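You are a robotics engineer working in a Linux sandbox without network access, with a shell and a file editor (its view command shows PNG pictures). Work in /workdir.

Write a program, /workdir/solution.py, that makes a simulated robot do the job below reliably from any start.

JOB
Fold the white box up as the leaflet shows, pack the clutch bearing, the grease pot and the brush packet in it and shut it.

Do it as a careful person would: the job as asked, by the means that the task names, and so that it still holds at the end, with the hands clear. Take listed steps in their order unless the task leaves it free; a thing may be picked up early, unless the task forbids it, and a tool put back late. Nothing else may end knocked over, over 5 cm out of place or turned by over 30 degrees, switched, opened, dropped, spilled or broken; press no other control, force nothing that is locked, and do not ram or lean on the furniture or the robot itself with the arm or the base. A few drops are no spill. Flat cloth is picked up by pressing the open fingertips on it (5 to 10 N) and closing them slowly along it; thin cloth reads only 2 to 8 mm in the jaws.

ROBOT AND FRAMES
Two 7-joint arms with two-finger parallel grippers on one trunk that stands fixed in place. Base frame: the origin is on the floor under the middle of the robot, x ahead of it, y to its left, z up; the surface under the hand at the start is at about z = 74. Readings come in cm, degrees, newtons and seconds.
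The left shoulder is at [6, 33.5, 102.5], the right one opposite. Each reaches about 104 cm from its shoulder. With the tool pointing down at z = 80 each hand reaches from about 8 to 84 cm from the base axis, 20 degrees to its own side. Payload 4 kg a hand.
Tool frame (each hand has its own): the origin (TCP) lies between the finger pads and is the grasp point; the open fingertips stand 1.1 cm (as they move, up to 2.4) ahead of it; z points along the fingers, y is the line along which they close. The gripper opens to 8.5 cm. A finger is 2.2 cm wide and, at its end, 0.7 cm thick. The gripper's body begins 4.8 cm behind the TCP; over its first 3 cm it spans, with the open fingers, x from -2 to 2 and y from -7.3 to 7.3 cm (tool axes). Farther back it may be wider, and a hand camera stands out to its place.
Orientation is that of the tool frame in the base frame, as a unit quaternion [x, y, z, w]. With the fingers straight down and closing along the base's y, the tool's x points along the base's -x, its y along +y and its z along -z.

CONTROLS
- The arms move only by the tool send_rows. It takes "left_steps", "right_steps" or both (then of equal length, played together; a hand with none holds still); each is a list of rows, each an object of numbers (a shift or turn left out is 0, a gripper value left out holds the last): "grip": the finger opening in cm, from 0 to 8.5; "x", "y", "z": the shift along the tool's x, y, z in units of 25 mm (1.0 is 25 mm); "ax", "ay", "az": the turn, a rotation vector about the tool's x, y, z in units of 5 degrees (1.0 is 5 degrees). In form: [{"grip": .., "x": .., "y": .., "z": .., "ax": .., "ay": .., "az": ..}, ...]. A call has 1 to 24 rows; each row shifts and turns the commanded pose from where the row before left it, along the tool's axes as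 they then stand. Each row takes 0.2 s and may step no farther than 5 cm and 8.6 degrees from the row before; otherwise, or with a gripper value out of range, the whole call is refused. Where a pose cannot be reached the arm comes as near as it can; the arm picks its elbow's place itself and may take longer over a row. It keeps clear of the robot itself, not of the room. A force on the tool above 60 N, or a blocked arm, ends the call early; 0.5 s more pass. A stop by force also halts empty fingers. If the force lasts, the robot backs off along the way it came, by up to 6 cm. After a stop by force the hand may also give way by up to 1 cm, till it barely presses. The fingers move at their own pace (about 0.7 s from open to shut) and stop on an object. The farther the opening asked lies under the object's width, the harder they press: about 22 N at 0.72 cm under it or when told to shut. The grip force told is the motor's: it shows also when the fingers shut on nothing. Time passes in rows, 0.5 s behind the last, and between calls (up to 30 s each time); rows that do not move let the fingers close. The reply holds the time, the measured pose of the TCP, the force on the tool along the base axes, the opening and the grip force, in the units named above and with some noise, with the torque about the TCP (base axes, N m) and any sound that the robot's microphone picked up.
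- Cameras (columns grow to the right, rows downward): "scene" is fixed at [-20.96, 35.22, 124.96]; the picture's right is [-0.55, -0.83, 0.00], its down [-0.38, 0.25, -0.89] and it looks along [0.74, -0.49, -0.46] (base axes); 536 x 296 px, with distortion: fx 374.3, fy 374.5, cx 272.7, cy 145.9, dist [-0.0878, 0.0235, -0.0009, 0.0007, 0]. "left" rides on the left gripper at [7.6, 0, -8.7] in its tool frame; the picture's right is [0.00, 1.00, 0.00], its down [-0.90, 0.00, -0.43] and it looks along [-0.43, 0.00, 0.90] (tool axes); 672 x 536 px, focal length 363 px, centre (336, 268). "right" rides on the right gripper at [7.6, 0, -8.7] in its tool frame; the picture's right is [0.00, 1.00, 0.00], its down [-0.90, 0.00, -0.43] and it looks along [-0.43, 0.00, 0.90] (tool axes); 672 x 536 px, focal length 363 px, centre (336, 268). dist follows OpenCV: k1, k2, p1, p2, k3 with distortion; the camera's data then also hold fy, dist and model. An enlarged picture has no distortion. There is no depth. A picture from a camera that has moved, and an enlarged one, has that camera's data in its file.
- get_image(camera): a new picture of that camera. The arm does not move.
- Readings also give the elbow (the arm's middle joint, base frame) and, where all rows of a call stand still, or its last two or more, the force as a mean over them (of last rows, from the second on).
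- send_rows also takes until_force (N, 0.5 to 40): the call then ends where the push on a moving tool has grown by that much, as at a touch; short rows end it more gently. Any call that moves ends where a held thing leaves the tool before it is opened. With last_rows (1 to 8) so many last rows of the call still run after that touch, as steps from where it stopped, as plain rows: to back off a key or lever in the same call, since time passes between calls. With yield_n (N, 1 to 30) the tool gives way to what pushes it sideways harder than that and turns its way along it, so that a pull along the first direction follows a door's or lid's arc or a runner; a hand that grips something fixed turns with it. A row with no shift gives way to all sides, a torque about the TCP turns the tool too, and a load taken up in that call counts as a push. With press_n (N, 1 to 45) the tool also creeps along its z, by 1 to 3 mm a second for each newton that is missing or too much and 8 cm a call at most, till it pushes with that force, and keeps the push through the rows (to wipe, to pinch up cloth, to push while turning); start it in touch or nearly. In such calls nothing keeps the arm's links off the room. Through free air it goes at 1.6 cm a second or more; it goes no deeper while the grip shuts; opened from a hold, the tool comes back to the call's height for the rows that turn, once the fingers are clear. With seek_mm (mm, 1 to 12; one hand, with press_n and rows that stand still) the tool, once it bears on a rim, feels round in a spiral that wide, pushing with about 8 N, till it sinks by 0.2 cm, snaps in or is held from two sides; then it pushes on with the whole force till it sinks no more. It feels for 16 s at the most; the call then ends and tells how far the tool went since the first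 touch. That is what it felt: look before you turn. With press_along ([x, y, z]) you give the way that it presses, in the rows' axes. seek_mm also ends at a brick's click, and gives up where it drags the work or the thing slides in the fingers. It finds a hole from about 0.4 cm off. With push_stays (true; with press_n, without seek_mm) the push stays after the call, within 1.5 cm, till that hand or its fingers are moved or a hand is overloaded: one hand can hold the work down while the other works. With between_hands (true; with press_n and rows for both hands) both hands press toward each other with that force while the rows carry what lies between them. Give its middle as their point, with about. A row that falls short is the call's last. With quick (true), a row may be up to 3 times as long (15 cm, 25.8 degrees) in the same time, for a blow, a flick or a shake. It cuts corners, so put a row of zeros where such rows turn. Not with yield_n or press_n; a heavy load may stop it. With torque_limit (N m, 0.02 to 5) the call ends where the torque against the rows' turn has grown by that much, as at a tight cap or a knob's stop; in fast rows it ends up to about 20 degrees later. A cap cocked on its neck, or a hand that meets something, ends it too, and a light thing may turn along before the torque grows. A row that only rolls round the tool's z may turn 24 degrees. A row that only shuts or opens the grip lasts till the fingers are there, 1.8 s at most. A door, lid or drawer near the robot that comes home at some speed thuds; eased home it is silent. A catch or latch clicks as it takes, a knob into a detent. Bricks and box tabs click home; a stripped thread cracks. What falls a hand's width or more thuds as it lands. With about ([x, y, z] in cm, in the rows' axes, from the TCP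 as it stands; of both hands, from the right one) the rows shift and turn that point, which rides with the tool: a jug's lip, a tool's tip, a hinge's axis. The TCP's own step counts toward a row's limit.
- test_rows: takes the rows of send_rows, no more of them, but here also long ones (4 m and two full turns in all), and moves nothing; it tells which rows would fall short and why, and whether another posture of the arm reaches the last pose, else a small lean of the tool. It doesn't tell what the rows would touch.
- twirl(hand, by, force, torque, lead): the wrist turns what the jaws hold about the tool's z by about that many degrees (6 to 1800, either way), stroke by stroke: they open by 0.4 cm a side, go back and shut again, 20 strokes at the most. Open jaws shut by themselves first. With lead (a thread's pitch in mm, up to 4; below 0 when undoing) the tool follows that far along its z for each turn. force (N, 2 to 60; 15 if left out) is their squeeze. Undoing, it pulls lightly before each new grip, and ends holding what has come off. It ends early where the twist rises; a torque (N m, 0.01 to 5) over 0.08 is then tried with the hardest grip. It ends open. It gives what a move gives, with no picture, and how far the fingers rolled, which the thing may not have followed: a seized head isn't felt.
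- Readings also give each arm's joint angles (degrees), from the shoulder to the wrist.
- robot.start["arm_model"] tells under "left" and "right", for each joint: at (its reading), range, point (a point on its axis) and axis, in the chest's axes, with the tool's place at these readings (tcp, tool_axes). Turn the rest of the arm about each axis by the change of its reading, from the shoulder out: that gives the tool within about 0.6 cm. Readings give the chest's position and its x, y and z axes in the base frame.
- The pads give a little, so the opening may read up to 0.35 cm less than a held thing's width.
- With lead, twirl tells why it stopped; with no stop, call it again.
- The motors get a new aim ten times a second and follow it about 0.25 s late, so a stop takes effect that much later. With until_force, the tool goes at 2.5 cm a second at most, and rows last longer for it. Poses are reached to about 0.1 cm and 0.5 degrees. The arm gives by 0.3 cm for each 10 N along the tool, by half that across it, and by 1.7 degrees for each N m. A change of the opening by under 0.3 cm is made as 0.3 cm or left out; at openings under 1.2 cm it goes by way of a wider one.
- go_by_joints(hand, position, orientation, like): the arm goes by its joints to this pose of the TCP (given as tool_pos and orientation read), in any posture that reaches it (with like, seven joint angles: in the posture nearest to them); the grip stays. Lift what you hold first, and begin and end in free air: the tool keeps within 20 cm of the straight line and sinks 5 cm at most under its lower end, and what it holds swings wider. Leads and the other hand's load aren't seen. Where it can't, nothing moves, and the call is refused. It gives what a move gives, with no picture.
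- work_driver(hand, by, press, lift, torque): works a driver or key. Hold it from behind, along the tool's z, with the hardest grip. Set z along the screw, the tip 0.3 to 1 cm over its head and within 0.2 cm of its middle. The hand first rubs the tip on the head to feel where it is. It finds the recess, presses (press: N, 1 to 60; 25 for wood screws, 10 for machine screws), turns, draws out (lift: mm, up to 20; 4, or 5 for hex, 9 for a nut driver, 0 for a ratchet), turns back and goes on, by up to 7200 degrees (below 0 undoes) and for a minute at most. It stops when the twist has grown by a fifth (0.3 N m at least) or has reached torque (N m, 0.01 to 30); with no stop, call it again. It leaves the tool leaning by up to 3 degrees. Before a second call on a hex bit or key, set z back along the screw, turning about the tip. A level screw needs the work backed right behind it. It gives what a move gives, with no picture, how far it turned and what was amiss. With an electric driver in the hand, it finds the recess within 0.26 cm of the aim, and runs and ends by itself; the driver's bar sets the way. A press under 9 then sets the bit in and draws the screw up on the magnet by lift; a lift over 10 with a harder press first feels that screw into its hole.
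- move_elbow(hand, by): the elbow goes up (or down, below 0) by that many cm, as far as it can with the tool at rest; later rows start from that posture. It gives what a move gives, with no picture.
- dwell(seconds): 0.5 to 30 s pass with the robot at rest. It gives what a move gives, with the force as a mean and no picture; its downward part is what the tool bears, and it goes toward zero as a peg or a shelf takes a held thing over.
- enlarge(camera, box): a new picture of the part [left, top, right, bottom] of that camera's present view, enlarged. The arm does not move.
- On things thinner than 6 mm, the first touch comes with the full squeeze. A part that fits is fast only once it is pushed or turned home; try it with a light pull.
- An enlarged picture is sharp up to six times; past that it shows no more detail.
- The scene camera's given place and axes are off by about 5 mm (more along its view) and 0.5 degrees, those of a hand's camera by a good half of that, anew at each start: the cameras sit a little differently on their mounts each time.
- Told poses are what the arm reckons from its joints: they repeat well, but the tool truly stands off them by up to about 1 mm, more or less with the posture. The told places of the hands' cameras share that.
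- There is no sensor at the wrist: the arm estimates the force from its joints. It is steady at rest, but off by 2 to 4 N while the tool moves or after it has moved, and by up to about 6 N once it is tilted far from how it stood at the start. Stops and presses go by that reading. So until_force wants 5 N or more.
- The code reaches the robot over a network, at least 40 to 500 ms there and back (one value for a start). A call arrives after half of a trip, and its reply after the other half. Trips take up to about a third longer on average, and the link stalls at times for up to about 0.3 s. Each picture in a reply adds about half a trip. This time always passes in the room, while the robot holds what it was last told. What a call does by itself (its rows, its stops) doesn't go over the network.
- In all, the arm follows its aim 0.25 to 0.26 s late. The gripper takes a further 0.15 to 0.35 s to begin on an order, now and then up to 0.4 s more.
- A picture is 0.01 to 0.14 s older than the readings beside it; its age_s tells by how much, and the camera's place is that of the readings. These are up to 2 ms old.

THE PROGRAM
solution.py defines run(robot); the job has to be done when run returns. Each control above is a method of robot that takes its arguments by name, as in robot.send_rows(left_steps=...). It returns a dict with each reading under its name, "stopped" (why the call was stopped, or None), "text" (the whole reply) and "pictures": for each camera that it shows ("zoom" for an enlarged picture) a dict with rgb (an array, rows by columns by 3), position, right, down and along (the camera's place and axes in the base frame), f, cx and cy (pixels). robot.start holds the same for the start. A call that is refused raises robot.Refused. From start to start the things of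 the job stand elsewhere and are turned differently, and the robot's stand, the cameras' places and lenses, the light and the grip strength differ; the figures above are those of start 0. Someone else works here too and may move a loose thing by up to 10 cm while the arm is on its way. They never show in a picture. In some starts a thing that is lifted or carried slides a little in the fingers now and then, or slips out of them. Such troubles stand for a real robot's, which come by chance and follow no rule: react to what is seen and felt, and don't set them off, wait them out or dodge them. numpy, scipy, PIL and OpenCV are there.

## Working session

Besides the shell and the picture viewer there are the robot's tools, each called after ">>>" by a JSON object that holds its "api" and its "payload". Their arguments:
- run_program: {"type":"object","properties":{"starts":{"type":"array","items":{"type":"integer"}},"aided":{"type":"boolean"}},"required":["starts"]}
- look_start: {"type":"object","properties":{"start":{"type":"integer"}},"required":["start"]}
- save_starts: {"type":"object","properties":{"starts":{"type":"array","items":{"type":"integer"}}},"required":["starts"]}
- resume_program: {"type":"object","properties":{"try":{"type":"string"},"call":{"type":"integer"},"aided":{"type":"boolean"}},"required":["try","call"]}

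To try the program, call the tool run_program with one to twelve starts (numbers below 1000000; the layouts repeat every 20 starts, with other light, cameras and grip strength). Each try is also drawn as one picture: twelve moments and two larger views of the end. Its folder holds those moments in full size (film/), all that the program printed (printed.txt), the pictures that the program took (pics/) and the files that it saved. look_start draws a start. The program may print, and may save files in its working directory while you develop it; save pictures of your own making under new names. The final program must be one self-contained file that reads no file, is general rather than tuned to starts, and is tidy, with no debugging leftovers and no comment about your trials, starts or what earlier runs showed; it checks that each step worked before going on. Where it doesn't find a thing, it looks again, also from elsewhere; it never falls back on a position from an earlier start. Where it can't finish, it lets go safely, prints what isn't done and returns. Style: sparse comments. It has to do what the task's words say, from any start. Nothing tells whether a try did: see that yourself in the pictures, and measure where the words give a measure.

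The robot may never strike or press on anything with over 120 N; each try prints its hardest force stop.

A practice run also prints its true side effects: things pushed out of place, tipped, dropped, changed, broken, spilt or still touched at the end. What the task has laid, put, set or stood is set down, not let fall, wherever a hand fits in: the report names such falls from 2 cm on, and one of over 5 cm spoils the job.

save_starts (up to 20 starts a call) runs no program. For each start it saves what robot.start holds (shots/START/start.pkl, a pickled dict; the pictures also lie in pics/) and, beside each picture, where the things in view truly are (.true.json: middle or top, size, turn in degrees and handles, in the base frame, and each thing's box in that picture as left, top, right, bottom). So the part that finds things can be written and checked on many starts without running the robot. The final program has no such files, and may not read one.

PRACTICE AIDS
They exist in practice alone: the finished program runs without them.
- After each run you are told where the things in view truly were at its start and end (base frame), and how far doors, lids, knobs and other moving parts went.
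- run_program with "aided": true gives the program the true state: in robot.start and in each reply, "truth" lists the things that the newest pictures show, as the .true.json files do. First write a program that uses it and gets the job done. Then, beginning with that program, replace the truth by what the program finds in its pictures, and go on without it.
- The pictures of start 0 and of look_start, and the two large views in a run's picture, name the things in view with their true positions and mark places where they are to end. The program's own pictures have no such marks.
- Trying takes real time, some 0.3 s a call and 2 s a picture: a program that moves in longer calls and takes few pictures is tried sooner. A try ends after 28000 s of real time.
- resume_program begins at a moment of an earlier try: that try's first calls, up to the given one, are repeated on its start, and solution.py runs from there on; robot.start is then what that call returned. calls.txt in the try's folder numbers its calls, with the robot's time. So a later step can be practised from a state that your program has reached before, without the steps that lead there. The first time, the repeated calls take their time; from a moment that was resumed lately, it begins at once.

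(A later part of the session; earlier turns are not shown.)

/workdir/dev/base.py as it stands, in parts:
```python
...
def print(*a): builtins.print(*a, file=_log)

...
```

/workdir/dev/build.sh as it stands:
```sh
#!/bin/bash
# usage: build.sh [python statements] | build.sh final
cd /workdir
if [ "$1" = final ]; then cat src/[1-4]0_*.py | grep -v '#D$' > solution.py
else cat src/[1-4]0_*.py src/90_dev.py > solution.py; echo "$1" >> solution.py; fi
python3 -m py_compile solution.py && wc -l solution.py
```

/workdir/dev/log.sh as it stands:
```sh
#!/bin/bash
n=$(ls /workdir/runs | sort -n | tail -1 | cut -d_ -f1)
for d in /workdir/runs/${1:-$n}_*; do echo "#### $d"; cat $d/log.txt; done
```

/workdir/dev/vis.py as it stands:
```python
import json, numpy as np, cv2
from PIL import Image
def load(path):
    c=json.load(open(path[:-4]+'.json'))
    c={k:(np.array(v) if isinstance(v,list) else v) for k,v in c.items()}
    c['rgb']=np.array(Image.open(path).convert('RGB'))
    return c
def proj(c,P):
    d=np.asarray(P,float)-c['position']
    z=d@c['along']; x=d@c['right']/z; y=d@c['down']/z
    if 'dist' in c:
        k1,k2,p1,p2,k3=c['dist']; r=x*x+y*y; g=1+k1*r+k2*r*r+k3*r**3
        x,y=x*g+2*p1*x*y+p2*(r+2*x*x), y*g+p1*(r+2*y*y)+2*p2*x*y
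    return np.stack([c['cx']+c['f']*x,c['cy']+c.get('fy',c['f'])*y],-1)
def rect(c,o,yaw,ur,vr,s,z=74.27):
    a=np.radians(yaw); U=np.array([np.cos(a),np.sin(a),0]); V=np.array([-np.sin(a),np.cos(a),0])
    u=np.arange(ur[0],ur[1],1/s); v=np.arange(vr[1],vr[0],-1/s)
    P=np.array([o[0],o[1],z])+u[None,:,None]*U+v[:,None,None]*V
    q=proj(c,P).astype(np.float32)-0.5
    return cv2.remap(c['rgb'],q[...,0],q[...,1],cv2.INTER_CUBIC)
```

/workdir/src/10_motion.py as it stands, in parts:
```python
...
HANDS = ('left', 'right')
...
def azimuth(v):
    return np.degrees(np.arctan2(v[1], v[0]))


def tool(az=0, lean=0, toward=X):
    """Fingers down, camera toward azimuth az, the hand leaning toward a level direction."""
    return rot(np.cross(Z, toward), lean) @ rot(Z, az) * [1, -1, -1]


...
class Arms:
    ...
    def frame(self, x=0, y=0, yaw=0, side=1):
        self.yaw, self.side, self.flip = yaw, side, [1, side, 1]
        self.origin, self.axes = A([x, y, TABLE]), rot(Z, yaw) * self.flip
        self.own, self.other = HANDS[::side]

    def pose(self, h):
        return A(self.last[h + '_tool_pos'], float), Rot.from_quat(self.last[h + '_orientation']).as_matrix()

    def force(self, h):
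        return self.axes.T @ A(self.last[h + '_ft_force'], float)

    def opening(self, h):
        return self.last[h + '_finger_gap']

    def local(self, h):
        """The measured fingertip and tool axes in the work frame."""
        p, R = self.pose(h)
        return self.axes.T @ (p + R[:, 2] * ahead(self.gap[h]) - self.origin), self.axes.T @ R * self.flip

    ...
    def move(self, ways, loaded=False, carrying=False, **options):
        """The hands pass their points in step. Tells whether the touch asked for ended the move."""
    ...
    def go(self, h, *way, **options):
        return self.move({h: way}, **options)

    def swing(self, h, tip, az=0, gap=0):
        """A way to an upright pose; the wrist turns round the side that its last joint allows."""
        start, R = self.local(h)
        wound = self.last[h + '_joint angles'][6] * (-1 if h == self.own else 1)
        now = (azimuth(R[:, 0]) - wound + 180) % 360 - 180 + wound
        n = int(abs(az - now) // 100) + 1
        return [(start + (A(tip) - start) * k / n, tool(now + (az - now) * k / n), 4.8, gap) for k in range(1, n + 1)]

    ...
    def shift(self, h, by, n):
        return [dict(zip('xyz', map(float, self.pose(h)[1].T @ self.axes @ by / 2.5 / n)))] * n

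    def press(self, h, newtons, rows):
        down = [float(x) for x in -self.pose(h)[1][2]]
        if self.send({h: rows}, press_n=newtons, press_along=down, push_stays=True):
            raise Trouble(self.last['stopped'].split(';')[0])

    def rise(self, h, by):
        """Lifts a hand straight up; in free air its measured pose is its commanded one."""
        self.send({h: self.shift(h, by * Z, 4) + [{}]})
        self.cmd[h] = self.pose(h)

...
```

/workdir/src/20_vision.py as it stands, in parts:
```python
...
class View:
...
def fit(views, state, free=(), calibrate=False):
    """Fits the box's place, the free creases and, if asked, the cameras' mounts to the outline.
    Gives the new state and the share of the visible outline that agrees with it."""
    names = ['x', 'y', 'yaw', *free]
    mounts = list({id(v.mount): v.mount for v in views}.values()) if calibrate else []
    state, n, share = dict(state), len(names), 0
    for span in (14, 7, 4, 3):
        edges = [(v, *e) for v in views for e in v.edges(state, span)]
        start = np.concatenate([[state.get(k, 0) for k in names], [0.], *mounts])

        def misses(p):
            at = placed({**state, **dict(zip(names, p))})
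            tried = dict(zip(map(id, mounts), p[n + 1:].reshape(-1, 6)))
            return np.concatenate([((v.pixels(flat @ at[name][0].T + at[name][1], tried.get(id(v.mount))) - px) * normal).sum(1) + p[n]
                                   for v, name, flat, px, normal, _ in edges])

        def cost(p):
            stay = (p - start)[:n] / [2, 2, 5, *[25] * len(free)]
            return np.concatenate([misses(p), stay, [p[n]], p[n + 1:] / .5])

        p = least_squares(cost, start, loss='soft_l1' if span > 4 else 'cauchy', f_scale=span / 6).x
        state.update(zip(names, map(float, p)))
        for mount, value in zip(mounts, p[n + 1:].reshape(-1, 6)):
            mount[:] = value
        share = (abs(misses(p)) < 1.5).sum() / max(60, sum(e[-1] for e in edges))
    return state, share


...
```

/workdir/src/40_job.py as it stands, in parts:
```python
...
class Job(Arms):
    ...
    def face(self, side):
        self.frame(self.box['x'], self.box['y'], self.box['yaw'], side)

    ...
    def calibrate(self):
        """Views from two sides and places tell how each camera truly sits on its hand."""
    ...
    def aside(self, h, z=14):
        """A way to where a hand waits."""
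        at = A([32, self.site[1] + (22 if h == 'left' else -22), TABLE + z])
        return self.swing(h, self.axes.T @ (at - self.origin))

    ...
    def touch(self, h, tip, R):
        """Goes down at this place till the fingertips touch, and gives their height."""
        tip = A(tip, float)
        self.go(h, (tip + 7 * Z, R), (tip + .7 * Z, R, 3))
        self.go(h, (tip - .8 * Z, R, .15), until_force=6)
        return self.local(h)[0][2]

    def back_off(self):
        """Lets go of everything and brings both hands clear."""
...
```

```bash
cd /workdir && cat src/40_job.py
```

```text
SLOTS = {'clutch bearing': (3.2, 0), 'grease pot': (-2, 3.6), 'brush packet': (-2.2, -3.1)}


class Job(Arms):
    def __init__(self, robot):
        super().__init__(robot)
        self.mounts = {h: np.zeros(6) for h in HANDS}
        self.box, self.items, self.pin, self.lead, self.attempt = None, {}, None, 1, 0

    # Looking

    def view(self, h):
        self.last.update(self.robot.get_image(camera=h))
        return View(self.last['pictures'][h], self.mounts[h])

    def face(self, side):
        self.frame(self.box['x'], self.box['y'], self.box['yaw'], side)

    def locate(self, views, creases=(), reach=(0, 12), calibrate=False):
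        """Finds the box anew and measures these creases, which come with the angles expected of them."""
        creases = dict(creases)
        for far in reach:
            box = {**self.box, **creases}
            box = fit(views, search(views, box, far, 2 * far) if far else box)[0]
            for name, expected in creases.items():
                box[name] = max(range(0, 121, 6), key=lambda deg: sum(v.match({**box, name: deg}) for v in views) - 2 * abs(deg - expected))
            box, share = fit(views, box, creases, calibrate)
            seen(self, box, share, creases, far, calibrate)  #D
            if share > .3:
                self.box = box
                return self.face(self.side)
        raise Trouble('the box is not to be seen')

    def look(self, h, creases=()):
        self.locate([self.view(h)], creases)

    def note_items(self, view, far=14):
        """Updates the places of the things in this view and gives their names."""
        found = {name: find_item(view, name, self.items[name][0] if name in self.items else view.at[:2], far) for name in ITEMS}
        found = {name: place for name, place in found.items() if place}
        seen_items(self, found)  #D
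        self.items.update(found)
        return found

    def survey(self):
        self.frame()
        views = [self.view(h) for h in HANDS]
        x, y = np.mean([self.local(h)[0] for h in HANDS], 0)[:2]
        self.move({h: [([*self.local(h)[0][:2], 36], self.local(h)[1], 4.8, 0)] for h in HANDS}, loaded=True)
        for h in HANDS:
            self.settle(h, [min(x, 48) - 6 * self.attempt, self.local(h)[0][1], 36])
        views += [self.view(h) for h in HANDS]
        self.box = dict(x=x - 6, y=y - 6, yaw=0)
        for mount in self.mounts.values():
            mount[:] = 0
        self.locate(views, reach=[26], calibrate=True)
        for view in views[::-1]:
            self.note_items(view, 40) if len(self.items) < len(ITEMS) else None
        if len(self.items) < len(ITEMS):
            raise Trouble('not all three things are to be seen')
        self.places, self.free = clear_table(views, self.box, self.items)
        # The hands need room on both sides of the box, and its front must be neither too near nor off the table.
        blocked = cv2.boxFilter(1. - self.free, -1, (49, 38), anchor=(27, 5), normalize=False)
        x, y = np.moveaxis(self.places, 2, 0)
        cost = blocked + 10 * abs(x - 45) + .2 * abs(y) + 1e4 * ((x < self.box['x']) | (x > self.box['x'] + 9))
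        self.site = self.places[np.unravel_index(cost.argmin(), cost.shape)]
        self.nearest = self.box['x'] - 9.5
        self.lead = 1 if self.site[1] > 0 else -1
        dbg('site', self.site, 'blocked', blocked.flat[cost.argmin()]); dump_map(self)  #D

    def calibrate(self):
        """Views from two sides and places tell how each camera truly sits on its hand."""
        self.face(1)
        views = []
        for u, az in ((-4, 90), (14, 0)):
            self.move({h: self.swing(h, [u, 12 * s, 18], az * s) for h, s in zip(HANDS, (1, -1))})
            views += [self.view(h) for h in HANDS]
        self.locate(views, calibrate=True)

    # Small moves

    def aside(self, h, z=14):
        """A way to where a hand waits."""
        at = A([32, self.site[1] + (22 if h == 'left' else -22), TABLE + z])
        return self.swing(h, self.axes.T @ (at - self.origin))

    def unpin(self):
        if self.pin:
            self.rise(self.pin[0], 9)
            self.pin = None

    def station(self, holder, at, R, worker, hover, az=0):
        """One hand pins the card to the table; the other comes to look at its work."""
        pin = holder, at[0], round(at[1] * self.side)
        if pin == self.pin:
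            return self.go(worker, *self.swing(worker, hover, az))
        self.unpin()
        over = self.swing(holder, [*at, 10], azimuth(R[:, 0]))
        self.move({holder: over[:-1] + [([*at, 10], R, 4.8, 0)], worker: self.swing(worker, hover, az)})
        self.go(holder, ([*at, .9], R, 3))
        self.pin = pin
        self.press(holder, 42, [{}] * 3)
        self.press(holder, 42, self.shift(holder, self.force(holder) * [1, 1, 0] / 22, 2))

    def touch(self, h, tip, R):
        """Goes down at this place till the fingertips touch, and gives their height."""
        tip = A(tip, float)
        self.go(h, (tip + 7 * Z, R), (tip + .7 * Z, R, 3))
        self.go(h, (tip - .8 * Z, R, .15), until_force=6)
        return self.local(h)[0][2]

    def back_off(self):
        """Lets go of everything and brings both hands clear."""
        self.unpin()
        self.face(1) if self.box and hasattr(self, 'site') else self.frame()
        for h, out in zip(HANDS, (Y, -Y)):
            self.cmd[h] = self.pose(h)
            tip, R = self.local(h)
            gap = min(8.5, self.opening(h) + 1.5)
            self.go(h, (tip, R, 2, gap), loaded=True)
            if tip[2] < 30:
                self.go(h, (tip - 6 * R[:, 2], R, 2), (tip - 6 * R[:, 2] + 3 * Z + out * np.clip(16 - tip @ out, 0, 10), R, 4), loaded=True)
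        if hasattr(self, 'site'):
            self.move({h: self.aside(h, 24) for h in HANDS})

    # Carrying

    def best_turn(self, name, az):
        """The turn of the hand, near az, at which its fingers have room beside the thing."""
        at, turn = self.items[name]
        things = [(self.items[n][0], max(ITEMS[n]) / 2) for n in ITEMS if n != name]
        if self.box.get('front'):
            R, t = placed(self.box)['floor']
            things += [((R @ [*p, 0] + t)[:2], .3) for k in range(-7, 8) for s in (-7.6, 7.6) for p in ((k, s), (s, k))]

        def room(deg):
            fingers = at + np.outer([1, -1], cs(deg + 90)) * (ITEMS[name][1] / 2 + 1.6)
            return min(1.8, *(norm(fingers - p, axis=1).min() - r for p, r in things)) - abs(deg - az) / 300

        turns = turn % 180 - A([180, 0]) if name == 'brush packet' else np.arange(-150, 31, 15)
        return max((deg for deg in turns if -151 < deg < 46), key=room)

    def find(self, name):
        """Looks for a thing from where the left hand is, then from higher up and from round about."""
        at = self.items[name][0]
        for step in (None, (0, 0), (8, -8), (-6, -10), (-6, 10)):
            if step:
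                self.go('left', *self.swing('left', [*at + step, 24], -90 if step[1] <= 0 else 0, 8))
            if name in self.note_items(self.view('left'), 24 if step else 12):
                return
        raise Trouble(f'the {name} is not to be seen')

    def pick(self, name):
        h, width, az = 'left', ITEMS[name][1], -90
        self.frame()
        for _ in range(4):
            at, az = self.items[name][0], self.best_turn(name, az)
            self.go(h, *self.swing(h, [*at, 8], az, width + 2))
            self.find(name)
            if norm(self.items[name][0] - self.local(h)[0][:2]) < 2 and self.local(h)[0][2] < 10:
                break
        at, az = self.items[name][0], self.best_turn(name, az)
        R = tool(az)
        self.go(h, *self.swing(h, [*at, 5.5], az, width + 2))
        if self.go(h, ([*at, .45], R, .5), until_force=9):
            raise Trouble(f'the fingers met something on the way down to the {name}')
        self.go(h, ([*at, .45], R, 1, width - .5), loaded=True)
        say(self, 'grip %s %.2f' % (name, self.opening(h)), h, '')  #D
        if abs(self.opening(h) - width) > .4:
            raise Trouble(f'the {name} is not in the fingers')
        self.go(h, ([*at, 2.7], R, 1.5), loaded=True, carrying=True)

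    def put(self, name, at, R):
        """Sets the held thing down under the hand and lets go."""
        h, width = 'left', ITEMS[name][1]
        self.go(h, ([*at, 1.5], R, .5), ([*at, .3], R, .2), until_force=7, loaded=True, carrying=True)
        tip = self.local(h)[0]
        self.items[name] = (self.origin + self.axes @ tip)[:2], self.yaw - 90
        self.go(h, (tip, R, 1, width + 1), loaded=True)
        self.go(h, ([*at, 8], R, 3))
        say(self, 'put %s z %.2f' % (name, tip[2]), h, '')  #D

    def make_room(self):
        """Sets aside the things that lie where the box is to be folded."""
        self.frame()
        self.move({'right': self.aside('right', 30)})
        clearance = distance_transform_edt(self.free)
        x, y = np.moveaxis(self.places, 2, 0)
        for name in sorted(ITEMS, key=lambda n: -self.items[n][0][1]):
            if self.items[name][0][1] < self.site[1] + 19:
                self.pick(name)
                lack = np.maximum(0, 9.5 - clearance) + np.maximum(0, self.site[1] + 20 - y) + np.maximum(0, max(33, self.nearest - 3) - x)
                for n in set(ITEMS) - {name}:
                    lack += np.maximum(0, 8.5 - norm(self.places - self.items[n][0], axis=2))
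                cost = 20 * lack + norm(self.places - self.items[name][0], axis=2)
                at = self.places[np.unravel_index(cost.argmin(), cost.shape)]
                self.go('left', *self.swing('left', [*at, 2.7], -90, self.gap['left']), loaded=True, carrying=True)
                self.put(name, at, tool(-90))

    def slide_blank(self):
        """Presses on the flat blank and slides it to the site, first away from what stands on its right."""
        self.face(1)
        h, R, above = 'right', tool(90), [4, 0, 16]
        self.move({'left': self.aside('left'), h: self.swing(h, above, 90, 7)})
        for _ in range(4):
            self.look(h)
            lack = self.site - self.origin[:2]
            if norm(lack) < 1.8 and abs(self.yaw) < 4:
                return
            at = A([4, 0, self.touch(h, [4, 0, CARD], R) - .6])
            self.go(h, (at, R, .2), (at + np.clip(lack[1], 0, 4) * Y, R, 1), loaded=True)
            self.box.update(x=self.site[0], y=self.site[1], yaw=0)
            # The pads creep on the card, so the hand goes a little farther.
            self.frame(*self.site + .1 * lack)
            self.go(h, (at, R, 1), loaded=True)
            say(self, 'slid', h, '')  #D
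            self.go(h, (at + 2 * Z, R, .7), (above, R, 4.8))
        raise Trouble('the blank does not follow the hand')

    def grip_front(self, grip, R, opening):
        h = self.other
        self.go(h, (grip - 5 * R[:, 2], R, 4.8, opening), (grip, R, 2))
        self.go(h, (grip, R, 2, .4), loaded=True)
        say(self, 'front grip %.2f' % self.opening(h), h, 'FW')  #D
        if not .55 < self.opening(h) < 1.5:
            raise Trouble('the front wall is not in the fingers')

    def slide_tray(self, x):
        """Takes the tray by its front wall and slides it to this distance from the robot."""
        self.unpin()
        self.face(self.lead)
        if abs(self.box['x'] - x) < 1.5:
            return
        h, R, grip = self.other, tool(90), A([-7.83, 0, 1.6])
        self.move({self.own: self.aside(self.own), h: self.swing(h, grip + 9 * Z, 90, 3)})
        self.grip_front(grip, R, 3)
        self.box.update(x=x, y=self.site[1], yaw=0)
        self.face(self.lead)
        self.go(h, (grip, R, 1.5), loaded=True)
        self.go(h, (grip, R, 1.5, 3), loaded=True)
        self.go(h, (grip + 13 * Z, R, 3))
        self.look(h)
        if abs(self.box['x'] - x) > 2:
            raise Trouble('the tray did not follow the hand')

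    # Folding

    def lift_edge(self, crease, out, length, az):
        """Raises a flat panel by pushing a fingertip against its edge along the edge's arc."""
        h, R = self.own, tool(az, -3, out)
        foot = crease + out * finger(tool(az), out)
        foot = foot + Z * self.touch(h, foot + out * (length + .7), R)
        idle = self.force(h) @ out
        self.go(h, (foot + out * (length - 1.7), R, .4), loaded=True)
        say(self, 'in %.0f' % idle, h, '')  #D
        preload = np.clip(1.7 * (23 + self.attempt) / max(1, self.force(h) @ out - idle), 1.9, 3)
        self.go(h, (foot + out * (length - preload), R, .4), loaded=True)
        say(self, 'in %.2f' % preload, h, '')  #D
        way, deg, rise = [], 0, .14
        while deg < 72:
            deg, rise = min(72, deg + np.degrees(rise / length)), min(.36, rise * 1.09)
            r = length - preload * min(1, 1.2 - deg / 100)
            way.append((foot + out * r * cs(deg)[0] + Z * (r + length) / 2 * cs(deg)[1], R, 1))
        self.go(h, *way, loaded=True)
        say(self, 'arc', h, 'LS RS LLW RLW LF')  #D
        self.go(h, (crease + out * (length - .3) + Z * (length + 1.8), tool(az), 2))

    def stand_up(self, name, length, az, lean, over, seconds, wanted, ears=()):
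        """Folds a panel of the pinned blank past where it should stay, since card springs back."""
        h, (_, crease, out, _) = self.own, PANELS[name]
        crease, out = A([*crease, 0]) * self.flip, out * self.flip
        at = lambda r, z: crease + out * r + Z * z
        hover, R = self.local(h)[0], tool(az, lean, out)
        self.look(h, {name: self.box.get(name, 0)} if self.attempt else ())
        if self.box.get(name, 0) < 35:
            self.lift_edge(crease, out, length, az)
        way = [behind(crease, out, length - 1, deg, R) for deg in np.linspace(60, over, 9)]
        self.go(h, (at(length + 2, 3), R, 2), (at(length + 1.2, .1 + lean / 40), R))
        say(self, 'rel', h, 'LS RS LLW RLW LF')  #D
        self.go(h, (at(length - .4, .7), R, .8), *way, loaded=True)
        self.wait(seconds)
        say(self, 'over', h, 'LS RS LLW RLW LF')  #D
        self.go(h, way[-2], way[-4], (at(length + .5, length + .8), R, 1.5), (at(length, 8), R, 4.8), (hover, tool(az)))
        self.look(h, {name: wanted, **dict.fromkeys(ears, 0)})
        if self.box[name] < wanted - 20:
            raise Trouble(f'the {name} did not stay up')

    def fold_side(self, side):
        self.face(side)
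        self.station(self.other, (0, -2.3), tool(0, 12, -Y), self.own, [5, 6, 14])
        self.stand_up(self.own + ' side', WALL, 0, 20, 152, 12, 84, [f'{self.own} {end} ear' for end in ('front', 'back')])

    def fold_ear(self, end):
        R, up, inward = tool(0, 7, Y), ray(86, Y), ray(176, Y)
        root, way = A([end * 7.85, SIDE_V, CARD / 2]) + up * 1.9, []
        for c, s in map(cs, range(-15, 151, 15)):
            along, across = end * X * c + inward * s, -end * X * s + inward * c
            way.append((root + along * 3.3 - across * (CARD / 2 + finger(R, across)), R, 1.5))
        self.go(self.own, (way[0][0] * [1, 1, 0] + [0, 1.5, 7.5], R), *way, loaded=True)
        self.wait(2)
        self.go(self.own, *way[-2:-6:-1], (way[-5][0] + up * 5, R, 3))
        say(self, 'ear', '', 'LS RS LFE RFE LBE RBE')  #D

    def fold_ears(self):
        ears = [f'{h} {end} ear' for h in HANDS for end in ('front', 'back')]
        for side in (self.lead, -self.lead):
            self.face(side)
            ends = [end for end, word in ((-1, 'front'), (1, 'back')) if self.box.get(f'{self.own} {word} ear', 0) < 50]
            if ends:
                self.station(self.other, (0, -2.3), tool(0, 12, -Y), self.own, [5, 6, 14])
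                self.look(self.own)
            for end in ends:
                self.fold_ear(end)
        self.unpin()
        self.face(self.lead)
        self.move({self.own: self.swing(self.own, [-1, 0, 15]), self.other: self.aside(self.other)})
        self.look(self.own, {**dict.fromkeys(ears, 82), 'left side': 82, 'right side': 82})
        if min(self.box[ear] for ear in ears) < 50:
            raise Trouble('an ear did not stay in')

    def at_front(self, az):
        self.face(self.lead)
        self.station(self.own, (3.5, 0), tool(45, 30, X + Y), self.other, [-13, -1, 13], az)

    def raise_front(self):
        """One fingertip lifts the edge a little by friction; the other ducks under it and carries it up."""
        self.at_front(0)
        h, long = self.other, 8.93 - .15 * self.attempt
        first, second = A([1.1, 1.65, 0]), A([1.1, -1.65, -1.5])
        turn = lambda yaw, roll=-25, lean=20: rot(Z, yaw) @ tool(0, lean, -X) @ rot(X, roll)
        at = lambda r, deg, R, pad, step=1, z=0: (-END_U * X + r * ray(deg, -X) + z * Z - R @ pad * [1, 0, 1] - .25 * Y, R, step, 2.6)
        self.look(h)
        R = turn(9, 0, -3)
        self.gap[h] = 2.6
        z = self.touch(h, at(long + 1, 0, R, first)[0], R) + (R @ first)[2]
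        self.go(h, at(long - .9, 0, R, first, .4, z), loaded=True)
        say(self, 'in', h, 'FW WT IW')  #D
        self.go(h, at(long - .9, 15, R, first, .3, z), at(long - .8, 15, turn(9), first, 1, z), at(long - .7, 15, turn(0), first, 1, z),
                at(long - .6, 15, turn(-9), second, 1, z), loaded=True)
        say(self, 'duck', h, 'FW WT IW')  #D
        self.go(h, *[at(long - .4, deg, turn(-9), second) for deg in (22, 30, 45, 60, 75, 90)], loaded=True)
        say(self, 'up', h, 'FW WT IW')  #D
        self.go(h, ([-16, 0, 9], turn(0, 0, 10), 2), ([-19, 0, 9], tool(), 3), ([-15, -1, 14], tool(), 4))
        self.look(h, {'front': 42})
        if self.box['front'] < 22:
            raise Trouble('the front wall did not come up')

    def roll_front(self):
        """Creases the front wall's top, then rolls the inner wall down inside and presses its tabs home."""
        self.at_front(90)
        h, R, self.clicks = self.other, tool(90, 15, -X), 0
        if self.box['front'] < 75:
            if self.box.get('rim', 0) < 20:
                self.go(h, ([-19, 0, 11], tool(90), 4, 3.6), ([-20.6, 0, 2.2], R, 3))
                way = ((40, 0), (55, 0), (70, 0), (90, 0), (92, 25), (92, 50), (92, 70), (92, 90), (90, 105))
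                self.go(h, *[rolling(*w, 2.3, 15, 3.6) for w in way], rolling(90, 120, 2.4, 15, 3), loaded=True)
                self.wait(4)
                say(self, 'creased', h, 'FW WT IW LS RS LFE RFE')  #D
                self.go(h, ([-7.2, 0, 6], R, 1, 4.4), ([-9, 0, 11], tool(90), 2))
                say(self, 'rel', h, 'FW WT IW LS RS LFE RFE')  #D
                self.box['rim'] = 45
            self.go(h, ([-16, 0, 10], R, 3, 4.4), rolling(45, 45, 2.7, 15, 4.4), loaded=True)
            way = [(*w, 2.7, 15, 4.4) for w in ((66, 60), (76, 70), (80, 82), (82, 95), (83, 110))]
            way += [(85, 120, 2.8, 15), (88, 125, 3.5, 10), (89, 140, 3.5, 5), (90, 152, 3.4, 0), (90, 165, 3.1, 0), (90, 180, 2.8, 0), (90, 184, 2.8, 0, .5)]
            for w in way:
                self.go(h, *[rolling(*w)] * 2, loaded=True)
                say(self, 'roll %.2f %.2f' % (self.gap[h], self.opening(h)), h, 'FW WT IW LS RS LFE RFE')  #D
                if self.force(h)[2] > 25:
                    raise Trouble('the inner wall is caught')
            self.go(h, (self.local(h)[0], tool(90), 1, 3), loaded=True)
            self.go(h, ([-7.83, 0, 7], tool(90), 3))
        R = tool(90)
        for v, z in ((0, 4.15), (4.2, 3.9), (-4.2, 3.9)):
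            if self.clicks < 2:
                self.go(h, ([-7.7, v, 6], R, 3, 0), ([-7.7, v, 5], R, .5), ([-7.7, v, z], R, .3), ([-7.7, v, z], R), ([-7.7, v, 6], R, 1), loaded=True)
                say(self, 'seat', h, 'FW WT IW')  #D
        self.go(h, ([-9, -1, 14], R, 4.8))
        self.box.update({name: 90 for name in self.box if 'side' in name or 'front ear' in name}, rim=82, inner=97)
        self.look(h, {'front': 90})
        if self.box['front'] < 75:
            self.box.update(rim=50, inner=20)
            raise Trouble('the front wall did not lock')

    def bring_lid_near(self):
        self.slide_tray(min(38, np.sqrt(70.3 ** 2 - (33.5 - abs(self.site[1])) ** 2) - 31))

    def fold_wing(self, side):
        """The wings are left half folded: their spring against the sides is what keeps the lid shut."""
        self.face(side)
        self.station(self.other, (20, -2.3), tool(0, 12, -Y), self.own, [21, 6, 14])
        self.stand_up(self.own + ' wing', 3.45, 0, 20, 105, 2, 52)

    def fold_flap(self):
        self.face(self.lead)
        self.station(self.other, (17, 0), tool(-45, 20, -X - Y), self.own, [29, 0, 13], -90)
        self.stand_up('flap', 3.52, -90, 8, 169, 8, 100)

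    # Packing and shutting

    def packed(self, name):
        at = self.axes.T @ ([*self.items[name][0], TABLE] - self.origin)
        return max(abs(at[:2] - SLOTS[name])) < 1

    def pack(self, name):
        h, R, slot = 'left', tool(-90), SLOTS[name]
        self.face(1)
        self.move({'right': self.aside('right')})
        self.pick(name)
        self.face(1)
        tip = self.local(h)[0]
        if max(abs(tip[:2])) > 8:
            side = np.clip(tip[:2], -13, 13)
            self.go(h, *self.swing(h, [*side, 2.7], -90, self.gap[h]), loaded=True, carrying=True)
            self.go(h, ([*side, 5.1], R, 1.5), ([*slot, 5.1], R, 2.5), loaded=True, carrying=True)
        else:
            self.go(h, *self.swing(h, [*slot, 2.7], -90, self.gap[h]), loaded=True, carrying=True)
        self.put(name, slot, R)
        self.go(h, ([0, 0, 15], R, 4.8, 8))
        view = self.view(h)
        self.locate([view])
        if name not in self.note_items(view) or not self.packed(name):
            raise Trouble(f'the {name} does not lie in its place')

    def lift_lid(self):
        """Takes the lid by a wing and creases the back wall's foot, so that the lid's edge stays off the table."""
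        h, R, foot, grip = self.own, tool(0, 12, X), A([END_U, 0, CARD / 2]), A([18.5, 7.2, 1.])
        self.go(h, (grip + Y - 6 * R[:, 2], R, 4.8, 5), (grip + Y, R, 2), (grip, R, .5), loaded=True)
        self.go(h, (grip, R, 2, 0), loaded=True)
        say(self, 'wing grip %.2f' % self.opening(h), h, 'BW lid LLW RLW')  #D
        if self.opening(h) < .1:
            raise Trouble('the wing is not in the fingers')
        arc = lambda *span: [(foot + rot(-Y, deg) @ (grip - foot), rot(-Y, deg) @ R, 1.5) for deg in np.linspace(*span)[1:]]
        self.go(h, *arc(0, 80, 12), loaded=True)
        self.wait(3)
        self.go(h, *arc(80, 42, 6), loaded=True)
        tip, R, _ = arc(80, 42, 6)[-1]
        self.go(h, (tip, R, 1, 5), loaded=True)
        self.go(h, (tip - 5 * R[:, 2], R, 2), ([16, 16, 16], tool(), 4, 0))
        self.box['back'] = 32
        say(self, 'lifted', h, 'BW lid LLW RLW')  #D

    def tuck_wings(self):
        """Pushes the lid over from behind, then both hands hold the wings in while they pass the sides' tops."""
        own, other, R, grip = self.own, self.other, tool(-90, 10, -Y), A([-7.83, -4, 2.2])
        only = 'BW lid LLW RLW LF LS RS'  #D
        self.move({own: self.swing(own, [14, 16, 12]), other: self.swing(other, [-8, -8, 12], -90, 2.6)})
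        self.grip_front(grip, R, 2.6)
        if self.box.get('back', 0) < 20:
            self.lift_lid()
        edge = [(A([END_U + 1.3, 4.2, -1.9]) + 19.45 * ray(deg), tool(), 2) for deg in range(22, 79, 8)]
        self.go(own, (edge[0][0] + [1.5, 11, 6], tool()), (edge[0][0] + [1.5, 0, 0], tool()))
        self.go(own, *edge, *[pushing(lid, 12.3, 4.2, tool()) for lid in (0, 10, 20, 32)], pushing(32, 11, 2.3, tool(0, 30, X)), loaded=True)
        say(self, 'up', 'both', only)  #D
        spread = ((3.3, 0), (4.8, 0), (6.3, 0), (7.8, 0), (9.3, .2), (10.3, 1.2), (10.2, 2.4), (9.8, 3.3))
        self.go(own, *[straddling(32, *w) for w in spread], loaded=True)
        self.go(other, (grip, R, 2, 2.6), loaded=True)
        tip, beside, *_ = guiding(32, 10.5)
        self.go(other, (grip - 3 * R[:, 2], R, 2), ([-11, -16, 6], tool(-90), 4), (tip - 3 * Y, beside, 4, 0), (tip, beside))
        say(self, 'near', 'both', only)  #D
        both = lambda *way: self.move({own: [straddling(*w) for w in way], other: [guiding(lid, out + .2) for lid, out, _ in way]}, loaded=True)
        both((36, 9.8, 3.3), (36, 9, 3.55), (36, 8.3, 3.75), (36, 7.5, 3.85), (36, 6.5, 3.85))
        say(self, 'squeezed', 'both', only)  #D
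        for lid in (42, 46, 50, 56, 63):
            both((lid, 6.5, 3.85))
            say(self, 'down', 'both', only)  #D
            if self.force(own)[2] > 14:
                raise Trouble('a wing is caught on a side')
        both((63, 8.3, 3.6))
        tip, beside, *_ = guiding(64, 12)
        self.go(other, (tip, beside), (tip + [0, -8, 8], tool(-90), 4))
        self.go(own, straddling(64, 8.3, 1.5), straddling(66, 7.5, 0), straddling(68, 5, 0), loaded=True)
        say(self, 'unroll', own, only)  #D

    def shut(self):
        self.face(self.lead)
        h = self.own
        if self.attempt:
            self.go(h, *self.swing(h, [4, 16, 22], 90))
            self.look(h, {'back': 60, 'lid': 30})
        if self.box.get('lid', 0) < 50:
            self.tuck_wings()
        else:
            self.go(h, *self.swing(h, [0, 3.6, 18], 0, 2.7), straddling(self.box['lid'] - 10, 5, 0), loaded=True)
        for lids in ((72, 76), (80,), (84,), (88, 90, 91)):
            self.go(h, *[straddling(lid, 5, 0) for lid in lids], loaded=True)
            say(self, 'down', h, 'BW lid LLW RLW LF')  #D
            if lids[-1] < 85 and self.force(h)[2] > 14:
                raise Trouble('the flap is caught on the front wall')
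        self.wait(12)
        self.go(h, ([-3, 3.6, 6], tool(), .3), ([-3, 4, 10], tool(), 2))
        self.move({h: self.swing(h, [0, 14, 18], 90), self.other: self.aside(self.other)})
        self.wait(3)
        self.box.update({'back': 90, 'left wing': 88, 'right wing': 88})
        self.look(h, {'lid': 90})
        if self.box['lid'] < 86:
            raise Trouble('the lid did not stay flush')

    def steps(self):
        yield 'find the box and the things', self.survey
        yield 'make room', self.make_room
        yield 'slide the blank clear', self.slide_blank
        yield 'measure the blank', self.calibrate
        for side in (-self.lead, self.lead):
            yield 'stand a side up', lambda: self.fold_side(side)
        yield 'turn the ears in', self.fold_ears
        yield 'raise the front wall', self.raise_front
        yield 'roll the front wall over', self.roll_front
        yield 'bring the lid within reach', self.bring_lid_near
        for side in (-self.lead, self.lead):
            yield 'fold a wing', lambda: self.fold_wing(side)
        yield 'fold the flap', self.fold_flap
        yield 'set the tray straight', lambda: self.slide_tray(max(38, self.nearest))
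        for name in ITEMS:
            yield f'pack the {name}', lambda: self.pack(name)
        yield 'shut the lid', self.shut


def run(robot):
    job = Job(robot)
    job, skip = resumed(job)  #D
    for number, (text, step) in enumerate(job.steps()):
        if begin(job, number, text, skip): continue  #D
        for job.attempt in range(4):
            try:
                step()
                break
            except (Trouble, robot.Refused) as trouble:
                print(f'Trying to {text}: {trouble}.')
                say(job, 'TROUBLE %s' % trouble, 'both')  #D
                if job.attempt >= RETRIES: return  #D
                job.back_off()
        else:
            print(f'Not done: {text}, and what follows it.')
            return
    job.back_off()
    say(job, 'END')  #D
    print('The box is folded, packed and shut.')
```

View /workdir/start0/pics/000_scene.png

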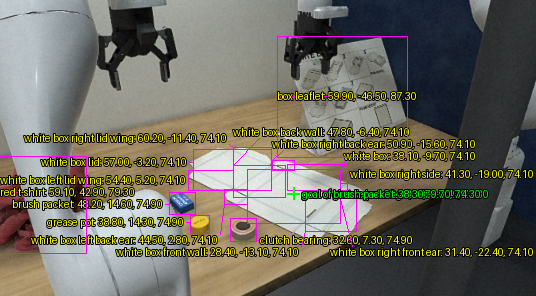

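```bash
cd /workdir && sh dev/log.sh 040 && ls runs | tail -8 && ls dev && cat dev/lib.py
```

```text
#### /workdir/runs/040_start16
== 2 slide the blank clear, call 38, t 75
79   see#40  [-0.03 -0.02 -0.21] sh 0.90  
92 slid R[4.1 -0.0 0.1] F[-1 -4 7]  box[-2.2 -3.5]2
  ! stopped stopped in row 3 (right hand): the held thing left the tool; the commanded pose is now the measured one
95   see#48  [-0.04  0.05 -0.47] sh 0.95  
== 3 measure the blank, call 48, t 95
104   see#54  [ 0.07  0.17 -1.93] sh 0.87  [ 0.69 -0.28 -0.8   0.58 -0.96  1.75] [ 0.1   0.57  0.02 -0.08 -0.92  1.67]
== 4 stand a side up, call 54, t 104
111   see#59  [-0.15 -0.13 -1.97] sh 0.98  
117 in -1 R[-0.0 12.2 0.0] F[-0 13 2]  box[0.1 -0.1]2
119 in 2.79 R[-0.0 12.1 0.0] F[-1 25 7]  box[0.1 -0.2]2
123 arc R[-0.0 10.4 3.3] F[-2 9 2] RS=52 box[0.1 -0.2]2
126 rel R[0.0 13.0 0.6] F[-1 0 -1] RS=22 box[0.1 -0.2]2
142 over R[0.1 5.2 2.1] F[-3 4 7] RS=142 box[0.2 -0.2]2
145   see#70  [-0.11 -0.16 -2.14] sh 0.82 RS 84/84 RFE -0/-6 RBE -6/-6 
== 5 stand a side up, call 70, t 145
152   see#76  [ 0.24 -0.16 -2.07] sh 0.93  
159 in -0 L[0.1 12.5 -0.0] F[0 15 3]  box[-0.2 0.3]2
160 in 2.51 L[0.1 12.4 -0.0] F[1 25 5]  box[-0.2 0.2]2
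164 arc L[0.2 10.5 3.5] F[-0 9 4] LS=57 RS=84 box[-0.2 0.2]2
167 rel L[0.1 13.1 0.6] F[1 -1 0] LS=25 RS=84 box[-0.2 0.2]2
183 over L[0.2 5.4 2.1] F[0 5 6] LS=144 RS=84 box[-0.1 0.2]2
187   see#87  [ 0.23 -0.15 -2.17] sh 0.85 LS 86/86 LFE -0/-10 LBE 6/-10 
== 6 turn the ears in, call 87, t 187
189   see#89  [ 0.25 -0.16 -2.14] sh 0.88  
  ! stopped stopped in row 6 (right hand): the force on the tool passed its limit at 76 N (the readings are from after the
198 TROUBLE stopped in row 6 (right hand): the force on the tool passed its limit at 76 N (the readings are from after the stop) L[-9.1 4.9 4.8] F[0 -2 1] R[0.9 -3.2 0.3] F[-1 -1 2] LBE=-10 LFE=5 LS=85 RBE=-6 RFE=-6 RS=84 box[0.5 -0.4]5
215   see#103  [ 0.25 -0.2  -2.41] sh 0.78  
225 ear  LBE=-10 LFE=84 LS=79 RBE=-6 RFE=-6 RS=84 box[-0.2 0.2]2
234 ear  LBE=78 LFE=84 LS=80 RBE=-6 RFE=-6 RS=84 box[-0.2 0.2]2
  ! stopped stopped in row 3 (right hand): the arm was blocked (hand on the other arm); the commanded pose is now the meas
238 TROUBLE stopped in row 3 (right hand): the arm was blocked (hand on the other arm) L[2.4 -2.3 10.7] F[1 1 0] R[0.3 6.0 13.5] F[-1 1 -0] LBE=78 LFE=84 LS=80 RBE=-6 RFE=-6 RS=84 box[-0.2 -0.2]2
034_start14
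035_start14
036_start16
037_start18
037_start6
038_start16
039_start16
040_start16
base.py
build.sh
e1.py
e2.py
e3.py
e4.py
e5.py
lib.py
log.sh
old
ov.py
sheet.py
t1.py
t2.py
t3.py
vis.py
import sys,json,glob,time,pickle
sys.path.insert(0,'/workdir/dev')
from vis import load
from PIL import Image, ImageDraw
exec(open('/workdir/src/10_motion.py').read()+open('/workdir/src/20_vision.py').read())
np.set_printoptions(precision=2, suppress=True, linewidth=200)
def overlay(v,rgb,state,span=4):
    im=np.ascontiguousarray(rgb.copy())
    for _,room in v.faces(state).values(): cv2.polylines(im,[np.round(v.pixels(room).clip(-3000,3000)*8).astype(np.int32)],True,(0,160,255),1,cv2.LINE_AA,3)
    for name,flat,px,n,_ in v.edges(state,span):
        for p in px: cv2.circle(im,tuple(np.round(p).astype(int)),1,(255,0,0),-1)
    return im
def classes(v):
    im=np.zeros(v.card.shape+(3,),np.uint8); im[v.seen]=(90,0,90); im[v.wood]=(120,80,30); im[v.card]=255
    for k,c in zip(ITEMS,((255,0,0),(255,255,0),(0,0,255))): im[v.colours[k]]=c
    return im
def sheet(ims,cols,w=448,path='/workdir/tmp/a.png'):
    h=int(w*536/672); W=Image.new('RGB',(w*cols,h*((len(ims)+cols-1)//cols)))
    for i,im in enumerate(ims): W.paste(Image.fromarray(im).resize((w,h),Image.LANCZOS),(w*(i%cols),h*(i//cols)))
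    W.save(path)
def dbg(*a): print(*a)
def runpics(run): return sorted(f for f in glob.glob('/workdir/runs/%s/pics/*.png'%run) if not f.split('/')[-1].startswith('000'))
TN = {'front': 'front wall', 'rim': 'wall top', 'inner': 'inner wall', 'back': 'back wall', 'flap': 'lid flap', 'left wing': 'left lid wing', 'right wing': 'right lid wing'}
def truestate(T, base=None):
    s=dict(base or {}); b=T['white box']; s.update(x=b['centre'][0],y=b['centre'][1],yaw=b['yaw']+90)
    for n in PANELS:
        if TN.get(n,n) in T and 'now' in T[TN.get(n,n)]: s[n]=T[TN.get(n,n)]['now']
    return s
def sees(run):
    """(n, pickle, picture path) for each look of a run"""
    calls=[l.split() for l in open('/workdir/runs/%s/calls.txt'%run)]
    shots=[int(c[0]) for c in calls if 'get_image' in c]
    pics=runpics(run); byn=dict(zip(shots[::-1],pics[::-1]))
    return [(int(f[-7:-4]),pickle.load(open(f,'rb')),byn) for f in sorted(glob.glob('/workdir/runs/%s/see*.pkl'%run))]
def finetruth(T):
    s=truestate(T); names={TN.get(n,n):n for n in PANELS}
    flat={'lid':(20,0),'lid flap':(29.3,0),'back wall':(10.25,0),'front wall':(-10.27,0),'wall top':(-12.72,0),'inner wall':(-15.2,0),'white box':(0,0),'left lid wing':(20,8.93),'right lid wing':(20,-8.93),'left side':(0,9.78),'right side':(0,-9.78)}
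    P=[(flat[n],T[n]['centre'][:2]) for n in flat if n in T and abs(T[n].get('now',0))<1 and abs(T.get('front wall' if flat[n][0]<0 else 'back wall',{}).get('now',0))<1]
    if len(P)>3:
        a,b=A([p for p,_ in P]),A([q for _,q in P]); a0,b0=a-a.mean(0),b-b.mean(0)
        yaw=np.degrees(np.arctan2((a0[:,0]*b0[:,1]-a0[:,1]*b0[:,0]).sum(),(a0*b0).sum())); o=b.mean(0)-rot(Z,yaw)[:2,:2]@a.mean(0)
        s.update(x=o[0],y=o[1],yaw=yaw)
    return s
def mountfit(views,states):
    m=views[0].mount
    for span in (14,7,4,3):
        E=[(v,placed(s),e) for v,s in zip(views,states) for e in v.edges(s,span)]
        f=lambda p: np.concatenate([((v.pixels(e[1]@at[e[0]][0].T+at[e[0]][1],p[:6])-e[2])*e[3]).sum(1)+p[6] for v,at,e in E]+[p*.1])
        p=least_squares(f,[*m,0],loss='soft_l1',f_scale=1).x; m[:]=p[:6]
    return p,np.median(abs(f(p)))
```

```bash
cd /workdir && ls runs/040_start16 runs/040_start16/film; sed -n '80,100p' runs/040_start16/calls.txt | cut -c1-220; cat runs/040_start16/printed.txt | cut -c1-400 | tail -8
```

```text
runs/040_start16:
calls.txt
film
film.png
log.txt
pics
printed.txt
see040.pkl
see048.pkl
see054.pkl
see059.pkl
see070.pkl
see076.pkl
see087.pkl
see089.pkl
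see103.pkl
solution.py
step02.pkl
step03.pkl
step04.pkl
step05.pkl
step06.pkl

runs/040_start16/film:
00_74s.png
01_81s.png
02_101s.png
03_107s.png
04_123s.png
05_142s.png
06_159s.png
07_167s.png
08_194s.png
09_205s.png
10_232s.png
11_238s.png
80 160.1 s send_rows
81 164.5 s send_rows
82 165.7 s send_rows
83 167.3 s send_rows
84 170.5 s send_rows
85 183.1 s dwell
86 186.7 s send_rows
87 186.8 s get_image
88 188.9 s send_rows
89 189.0 s get_image
90 193.8 s send_rows
91 196.5 s dwell
92 198.3 s send_rows
93 200.7 s send_rows
94 201.9 s send_rows
95 203.9 s send_rows
96 205.2 s send_rows
97 207.2 s send_rows
98 208.8 s send_rows
99 211.4 s send_rows
100 212.8 s send_rows
Trying to turn the ears in: stopped in row 6 (right hand): the force on the tool passed its limit at 76 N (the readings are from after the stop).
Trying to turn the ears in: stopped in row 3 (right hand): the arm was blocked (hand on the other arm).
```

```bash
cd /workdir && python3 -c "
from PIL import Image
fs=['07_167s','08_194s','09_205s','10_232s']
ims=[Image.open('runs/040_start16/film/%s.png'%f) for f in fs]
print(ims[0].size)
w,h=ims[0].size
W=Image.new('RGB',(2*w,2*h))
for i,im in enumerate(ims): W.paste(im,(w*(i%2),h*(i//2)))
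W.save('tmp/a.png')"
```

```text
(640, 400)
```

View /workdir/tmp/a.png

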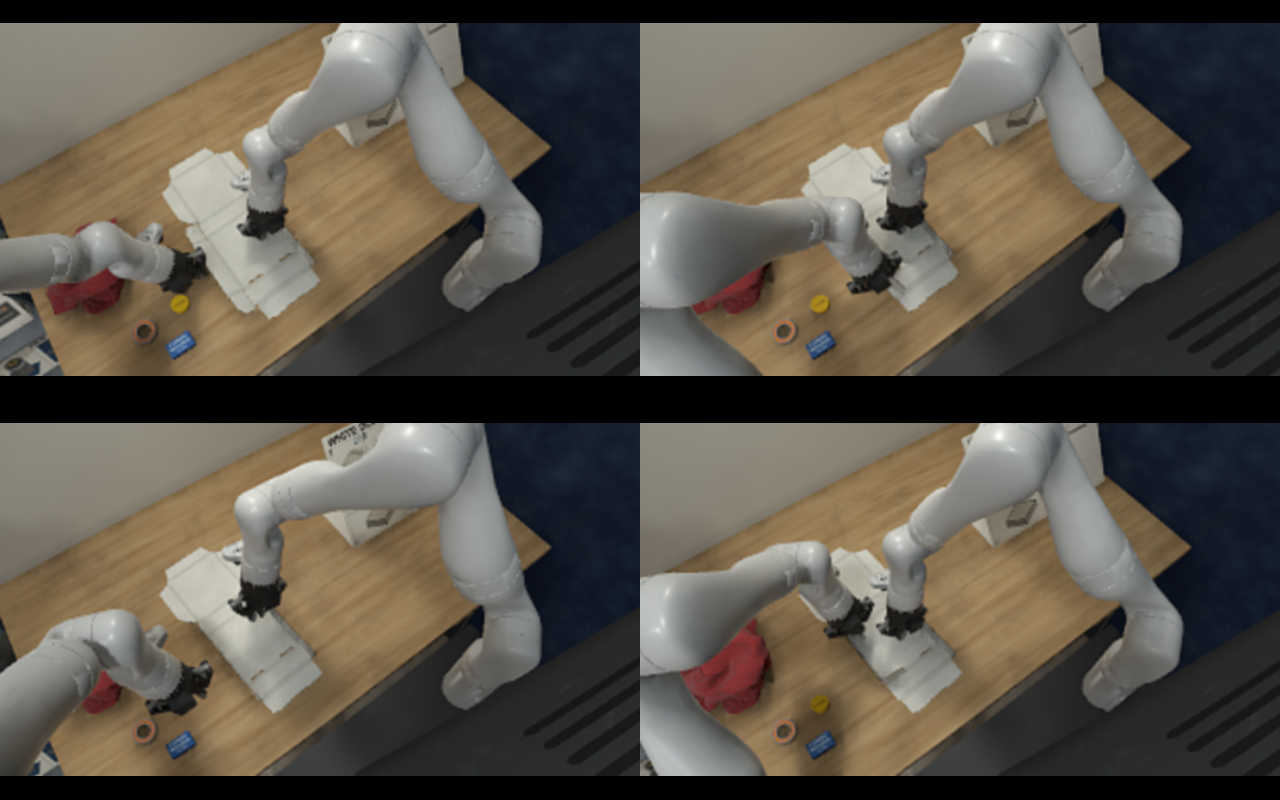

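```bash
cd /workdir && cat dev/t2.py && python3 - <<'EOF'
import re
p='src/20_vision.py'; s=open(p).read()
old=s[s.index("        def cost(p):"):s.index("        state.update(zip(names")]
new='''        def cost(p):
            stay = (p - start)[:n] / [2, 2, 5, *[25] * len(free)]
            return np.concatenate([np.arcsinh(misses(p) * 6 / span) * span / 6, stay, [p[n]], p[n + 1:] / .25])

        p = least_squares(cost, start).x
'''
s=s.replace(old,new); open(p,'w').write(s)
EOF
cd dev && python3 t2.py 036_start16 037_start18 037_start6
```

```text
from lib import *
for run in sys.argv[1:]:
    d=pickle.load(open(sorted(glob.glob('/workdir/runs/%s/see*.pkl'%run))[0],'rb'))
    P=[load(f) for f in runpics(run)[:4]]
    M=[np.zeros(6),np.zeros(6)]
    V=[View(p,M[i%2]) for i,p in enumerate(P)]
    b=d['truth']['white box']; t0=time.time()
    s,sh=fit(V,d['box'],(),True); print(A([s['x'],s['y'],s['yaw']])-[*b['centre'][:2],b['yaw']+90],sh,M,time.time()-t0)Traceback (most recent call last):
  File "/workdir/dev/t2.py", line 3, in <module>
    d=pickle.load(open(sorted(glob.glob('/workdir/runs/%s/see*.pkl'%run))[0],'rb'))
                       ~~~~~~~~~~~~~~~~~~~~~~~~~~~~~~~~~~~~~~~~~~~~~~~~~~^^^
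IndexError: list index out of range
```

```bash
cd /workdir/dev && sed -i 's/b=d\[.truth.\]\[.white box.\]; t0/b=finetruth(d["truth"]); t0/; s/\[\*b\[.centre.\]\[:2\],b\[.yaw.\]+90\]/[b["x"],b["y"],b["yaw"]]/' t2.py && python3 t2.py 038_start16 037_start18 037_start6
```

```text
[-0.06 -0.01 -0.26] 0.9189907038512616 [array([ 0.17, -0.14, -0.59,  0.35, -0.33,  0.39]), array([-0.49,  0.28, -0.08, -0.11, -0.11,  0.31])] 1.0172955989837646
[-0.07  0.01 -0.12] 0.9434782608695652 [array([-0.15, -0.13, -0.02, -0.16, -0.2 ,  0.18]), array([-0.16, -0.1 ,  0.05, -0.18,  0.11,  0.11])] 0.9049601554870605
[-0.   -0.07 -0.23] 0.9316770186335404 [array([-0.08, -0.42, -0.73,  0.07, -0.29, -0.13]), array([-0.53, -0.23,  0.33,  0.21,  0.08, -0.14])] 0.8043344020843506
```

```bash
cd /workdir && python3 - <<'EOF'
p='src/40_job.py'; s=open(p).read()
def cut(a,b,new=''):
    global s
    i=s.index(a); j=s.index(b,i); s=s[:i]+new+s[j:]
cut("    def calibrate(self):","    # Small moves")
s=s.replace("        yield 'measure the blank', self.calibrate\n","")
cut("    def unpin(self):","    def touch(self",'''    def wide(self, h, u):
        return [u, 14 if h == self.own else -14, 14]

    def unpin(self):
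        """Lifts the holding hand, once the working hand has made room for it."""
        if self.pin:
            holder, worker = HANDS[::1 if self.pin[0] == 'left' else -1]
            tip, R = self.local(worker)
            if tip[0] > -10:
                self.go(worker, (self.wide(worker, tip[0]), R))
            self.pin = None
            self.rise(holder, 9)

    def station(self, holder, at, R, worker, hover, az=0):
        """One hand pins the card to the table; the other comes to look at its work."""
        pin = holder, at[0], round(at[1] * self.side)
        if pin != self.pin:
            self.unpin()
            over = self.swing(holder, [*at, 10], azimuth(R[:, 0]))
            self.move({holder: over[:-1] + [([*at, 10], R, 4.8, 0)], worker: self.swing(worker, self.wide(worker, hover[0]), az)})
            self.go(holder, ([*at, .9], R, 3))
            self.pin = pin
            self.press(holder, 42, [{}] * 3)
            self.press(holder, 42, self.shift(holder, self.force(holder) * [1, 1, 0] / 22, 2))
        self.go(worker, *self.swing(worker, hover, az))

''')
cut("    def back_off(self):","    # Carrying",'''    def back_off(self):
        """Lets go of everything and brings both hands clear."""
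        self.face(1) if self.site is not None else self.frame()
        holder, self.pin = self.pin and self.pin[0], None
        for h in sorted(HANDS, key=lambda h: h == holder):
            self.cmd[h] = self.pose(h)
            if h == holder:
                self.rise(h, 9)
                continue
            (tip, R), out = self.local(h), Y if h == 'left' else -Y
            self.go(h, (tip, R, 2, min(8.5, self.opening(h) + 1.5)), loaded=True)
            if tip[2] < 30:
                tip = tip - 6 * R[:, 2]
                self.go(h, (tip, R, 2), (tip + 3 * Z + out * np.clip(16 - tip @ out, 0, 10), R, 4), loaded=True)
        if self.site is not None:
            self.move({h: self.aside(h, 24) for h in HANDS})

''')
s=s.replace("self.box, self.items, self.pin, self.lead, self.attempt = None, {}, None, 1, 0","self.box, self.site, self.pin = None, None, None\n        self.items, self.lead, self.attempt = {}, 1, 0")
s=s.replace("range(-15, 151, 15)","range(-30, 151, 15)")
s=s.replace("tool(0, 12, -Y), self.own, [5, 6, 14])","tool(0, 15, -Y), self.own, [5, 6, 14])")
open(p,'w').write(s)
EOF
dev/build.sh "RETRIES, STOP, RESUME = 1, 9, '/workdir/runs/038_start16/step02.pkl'"
```

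```text
1032 solution.py
```

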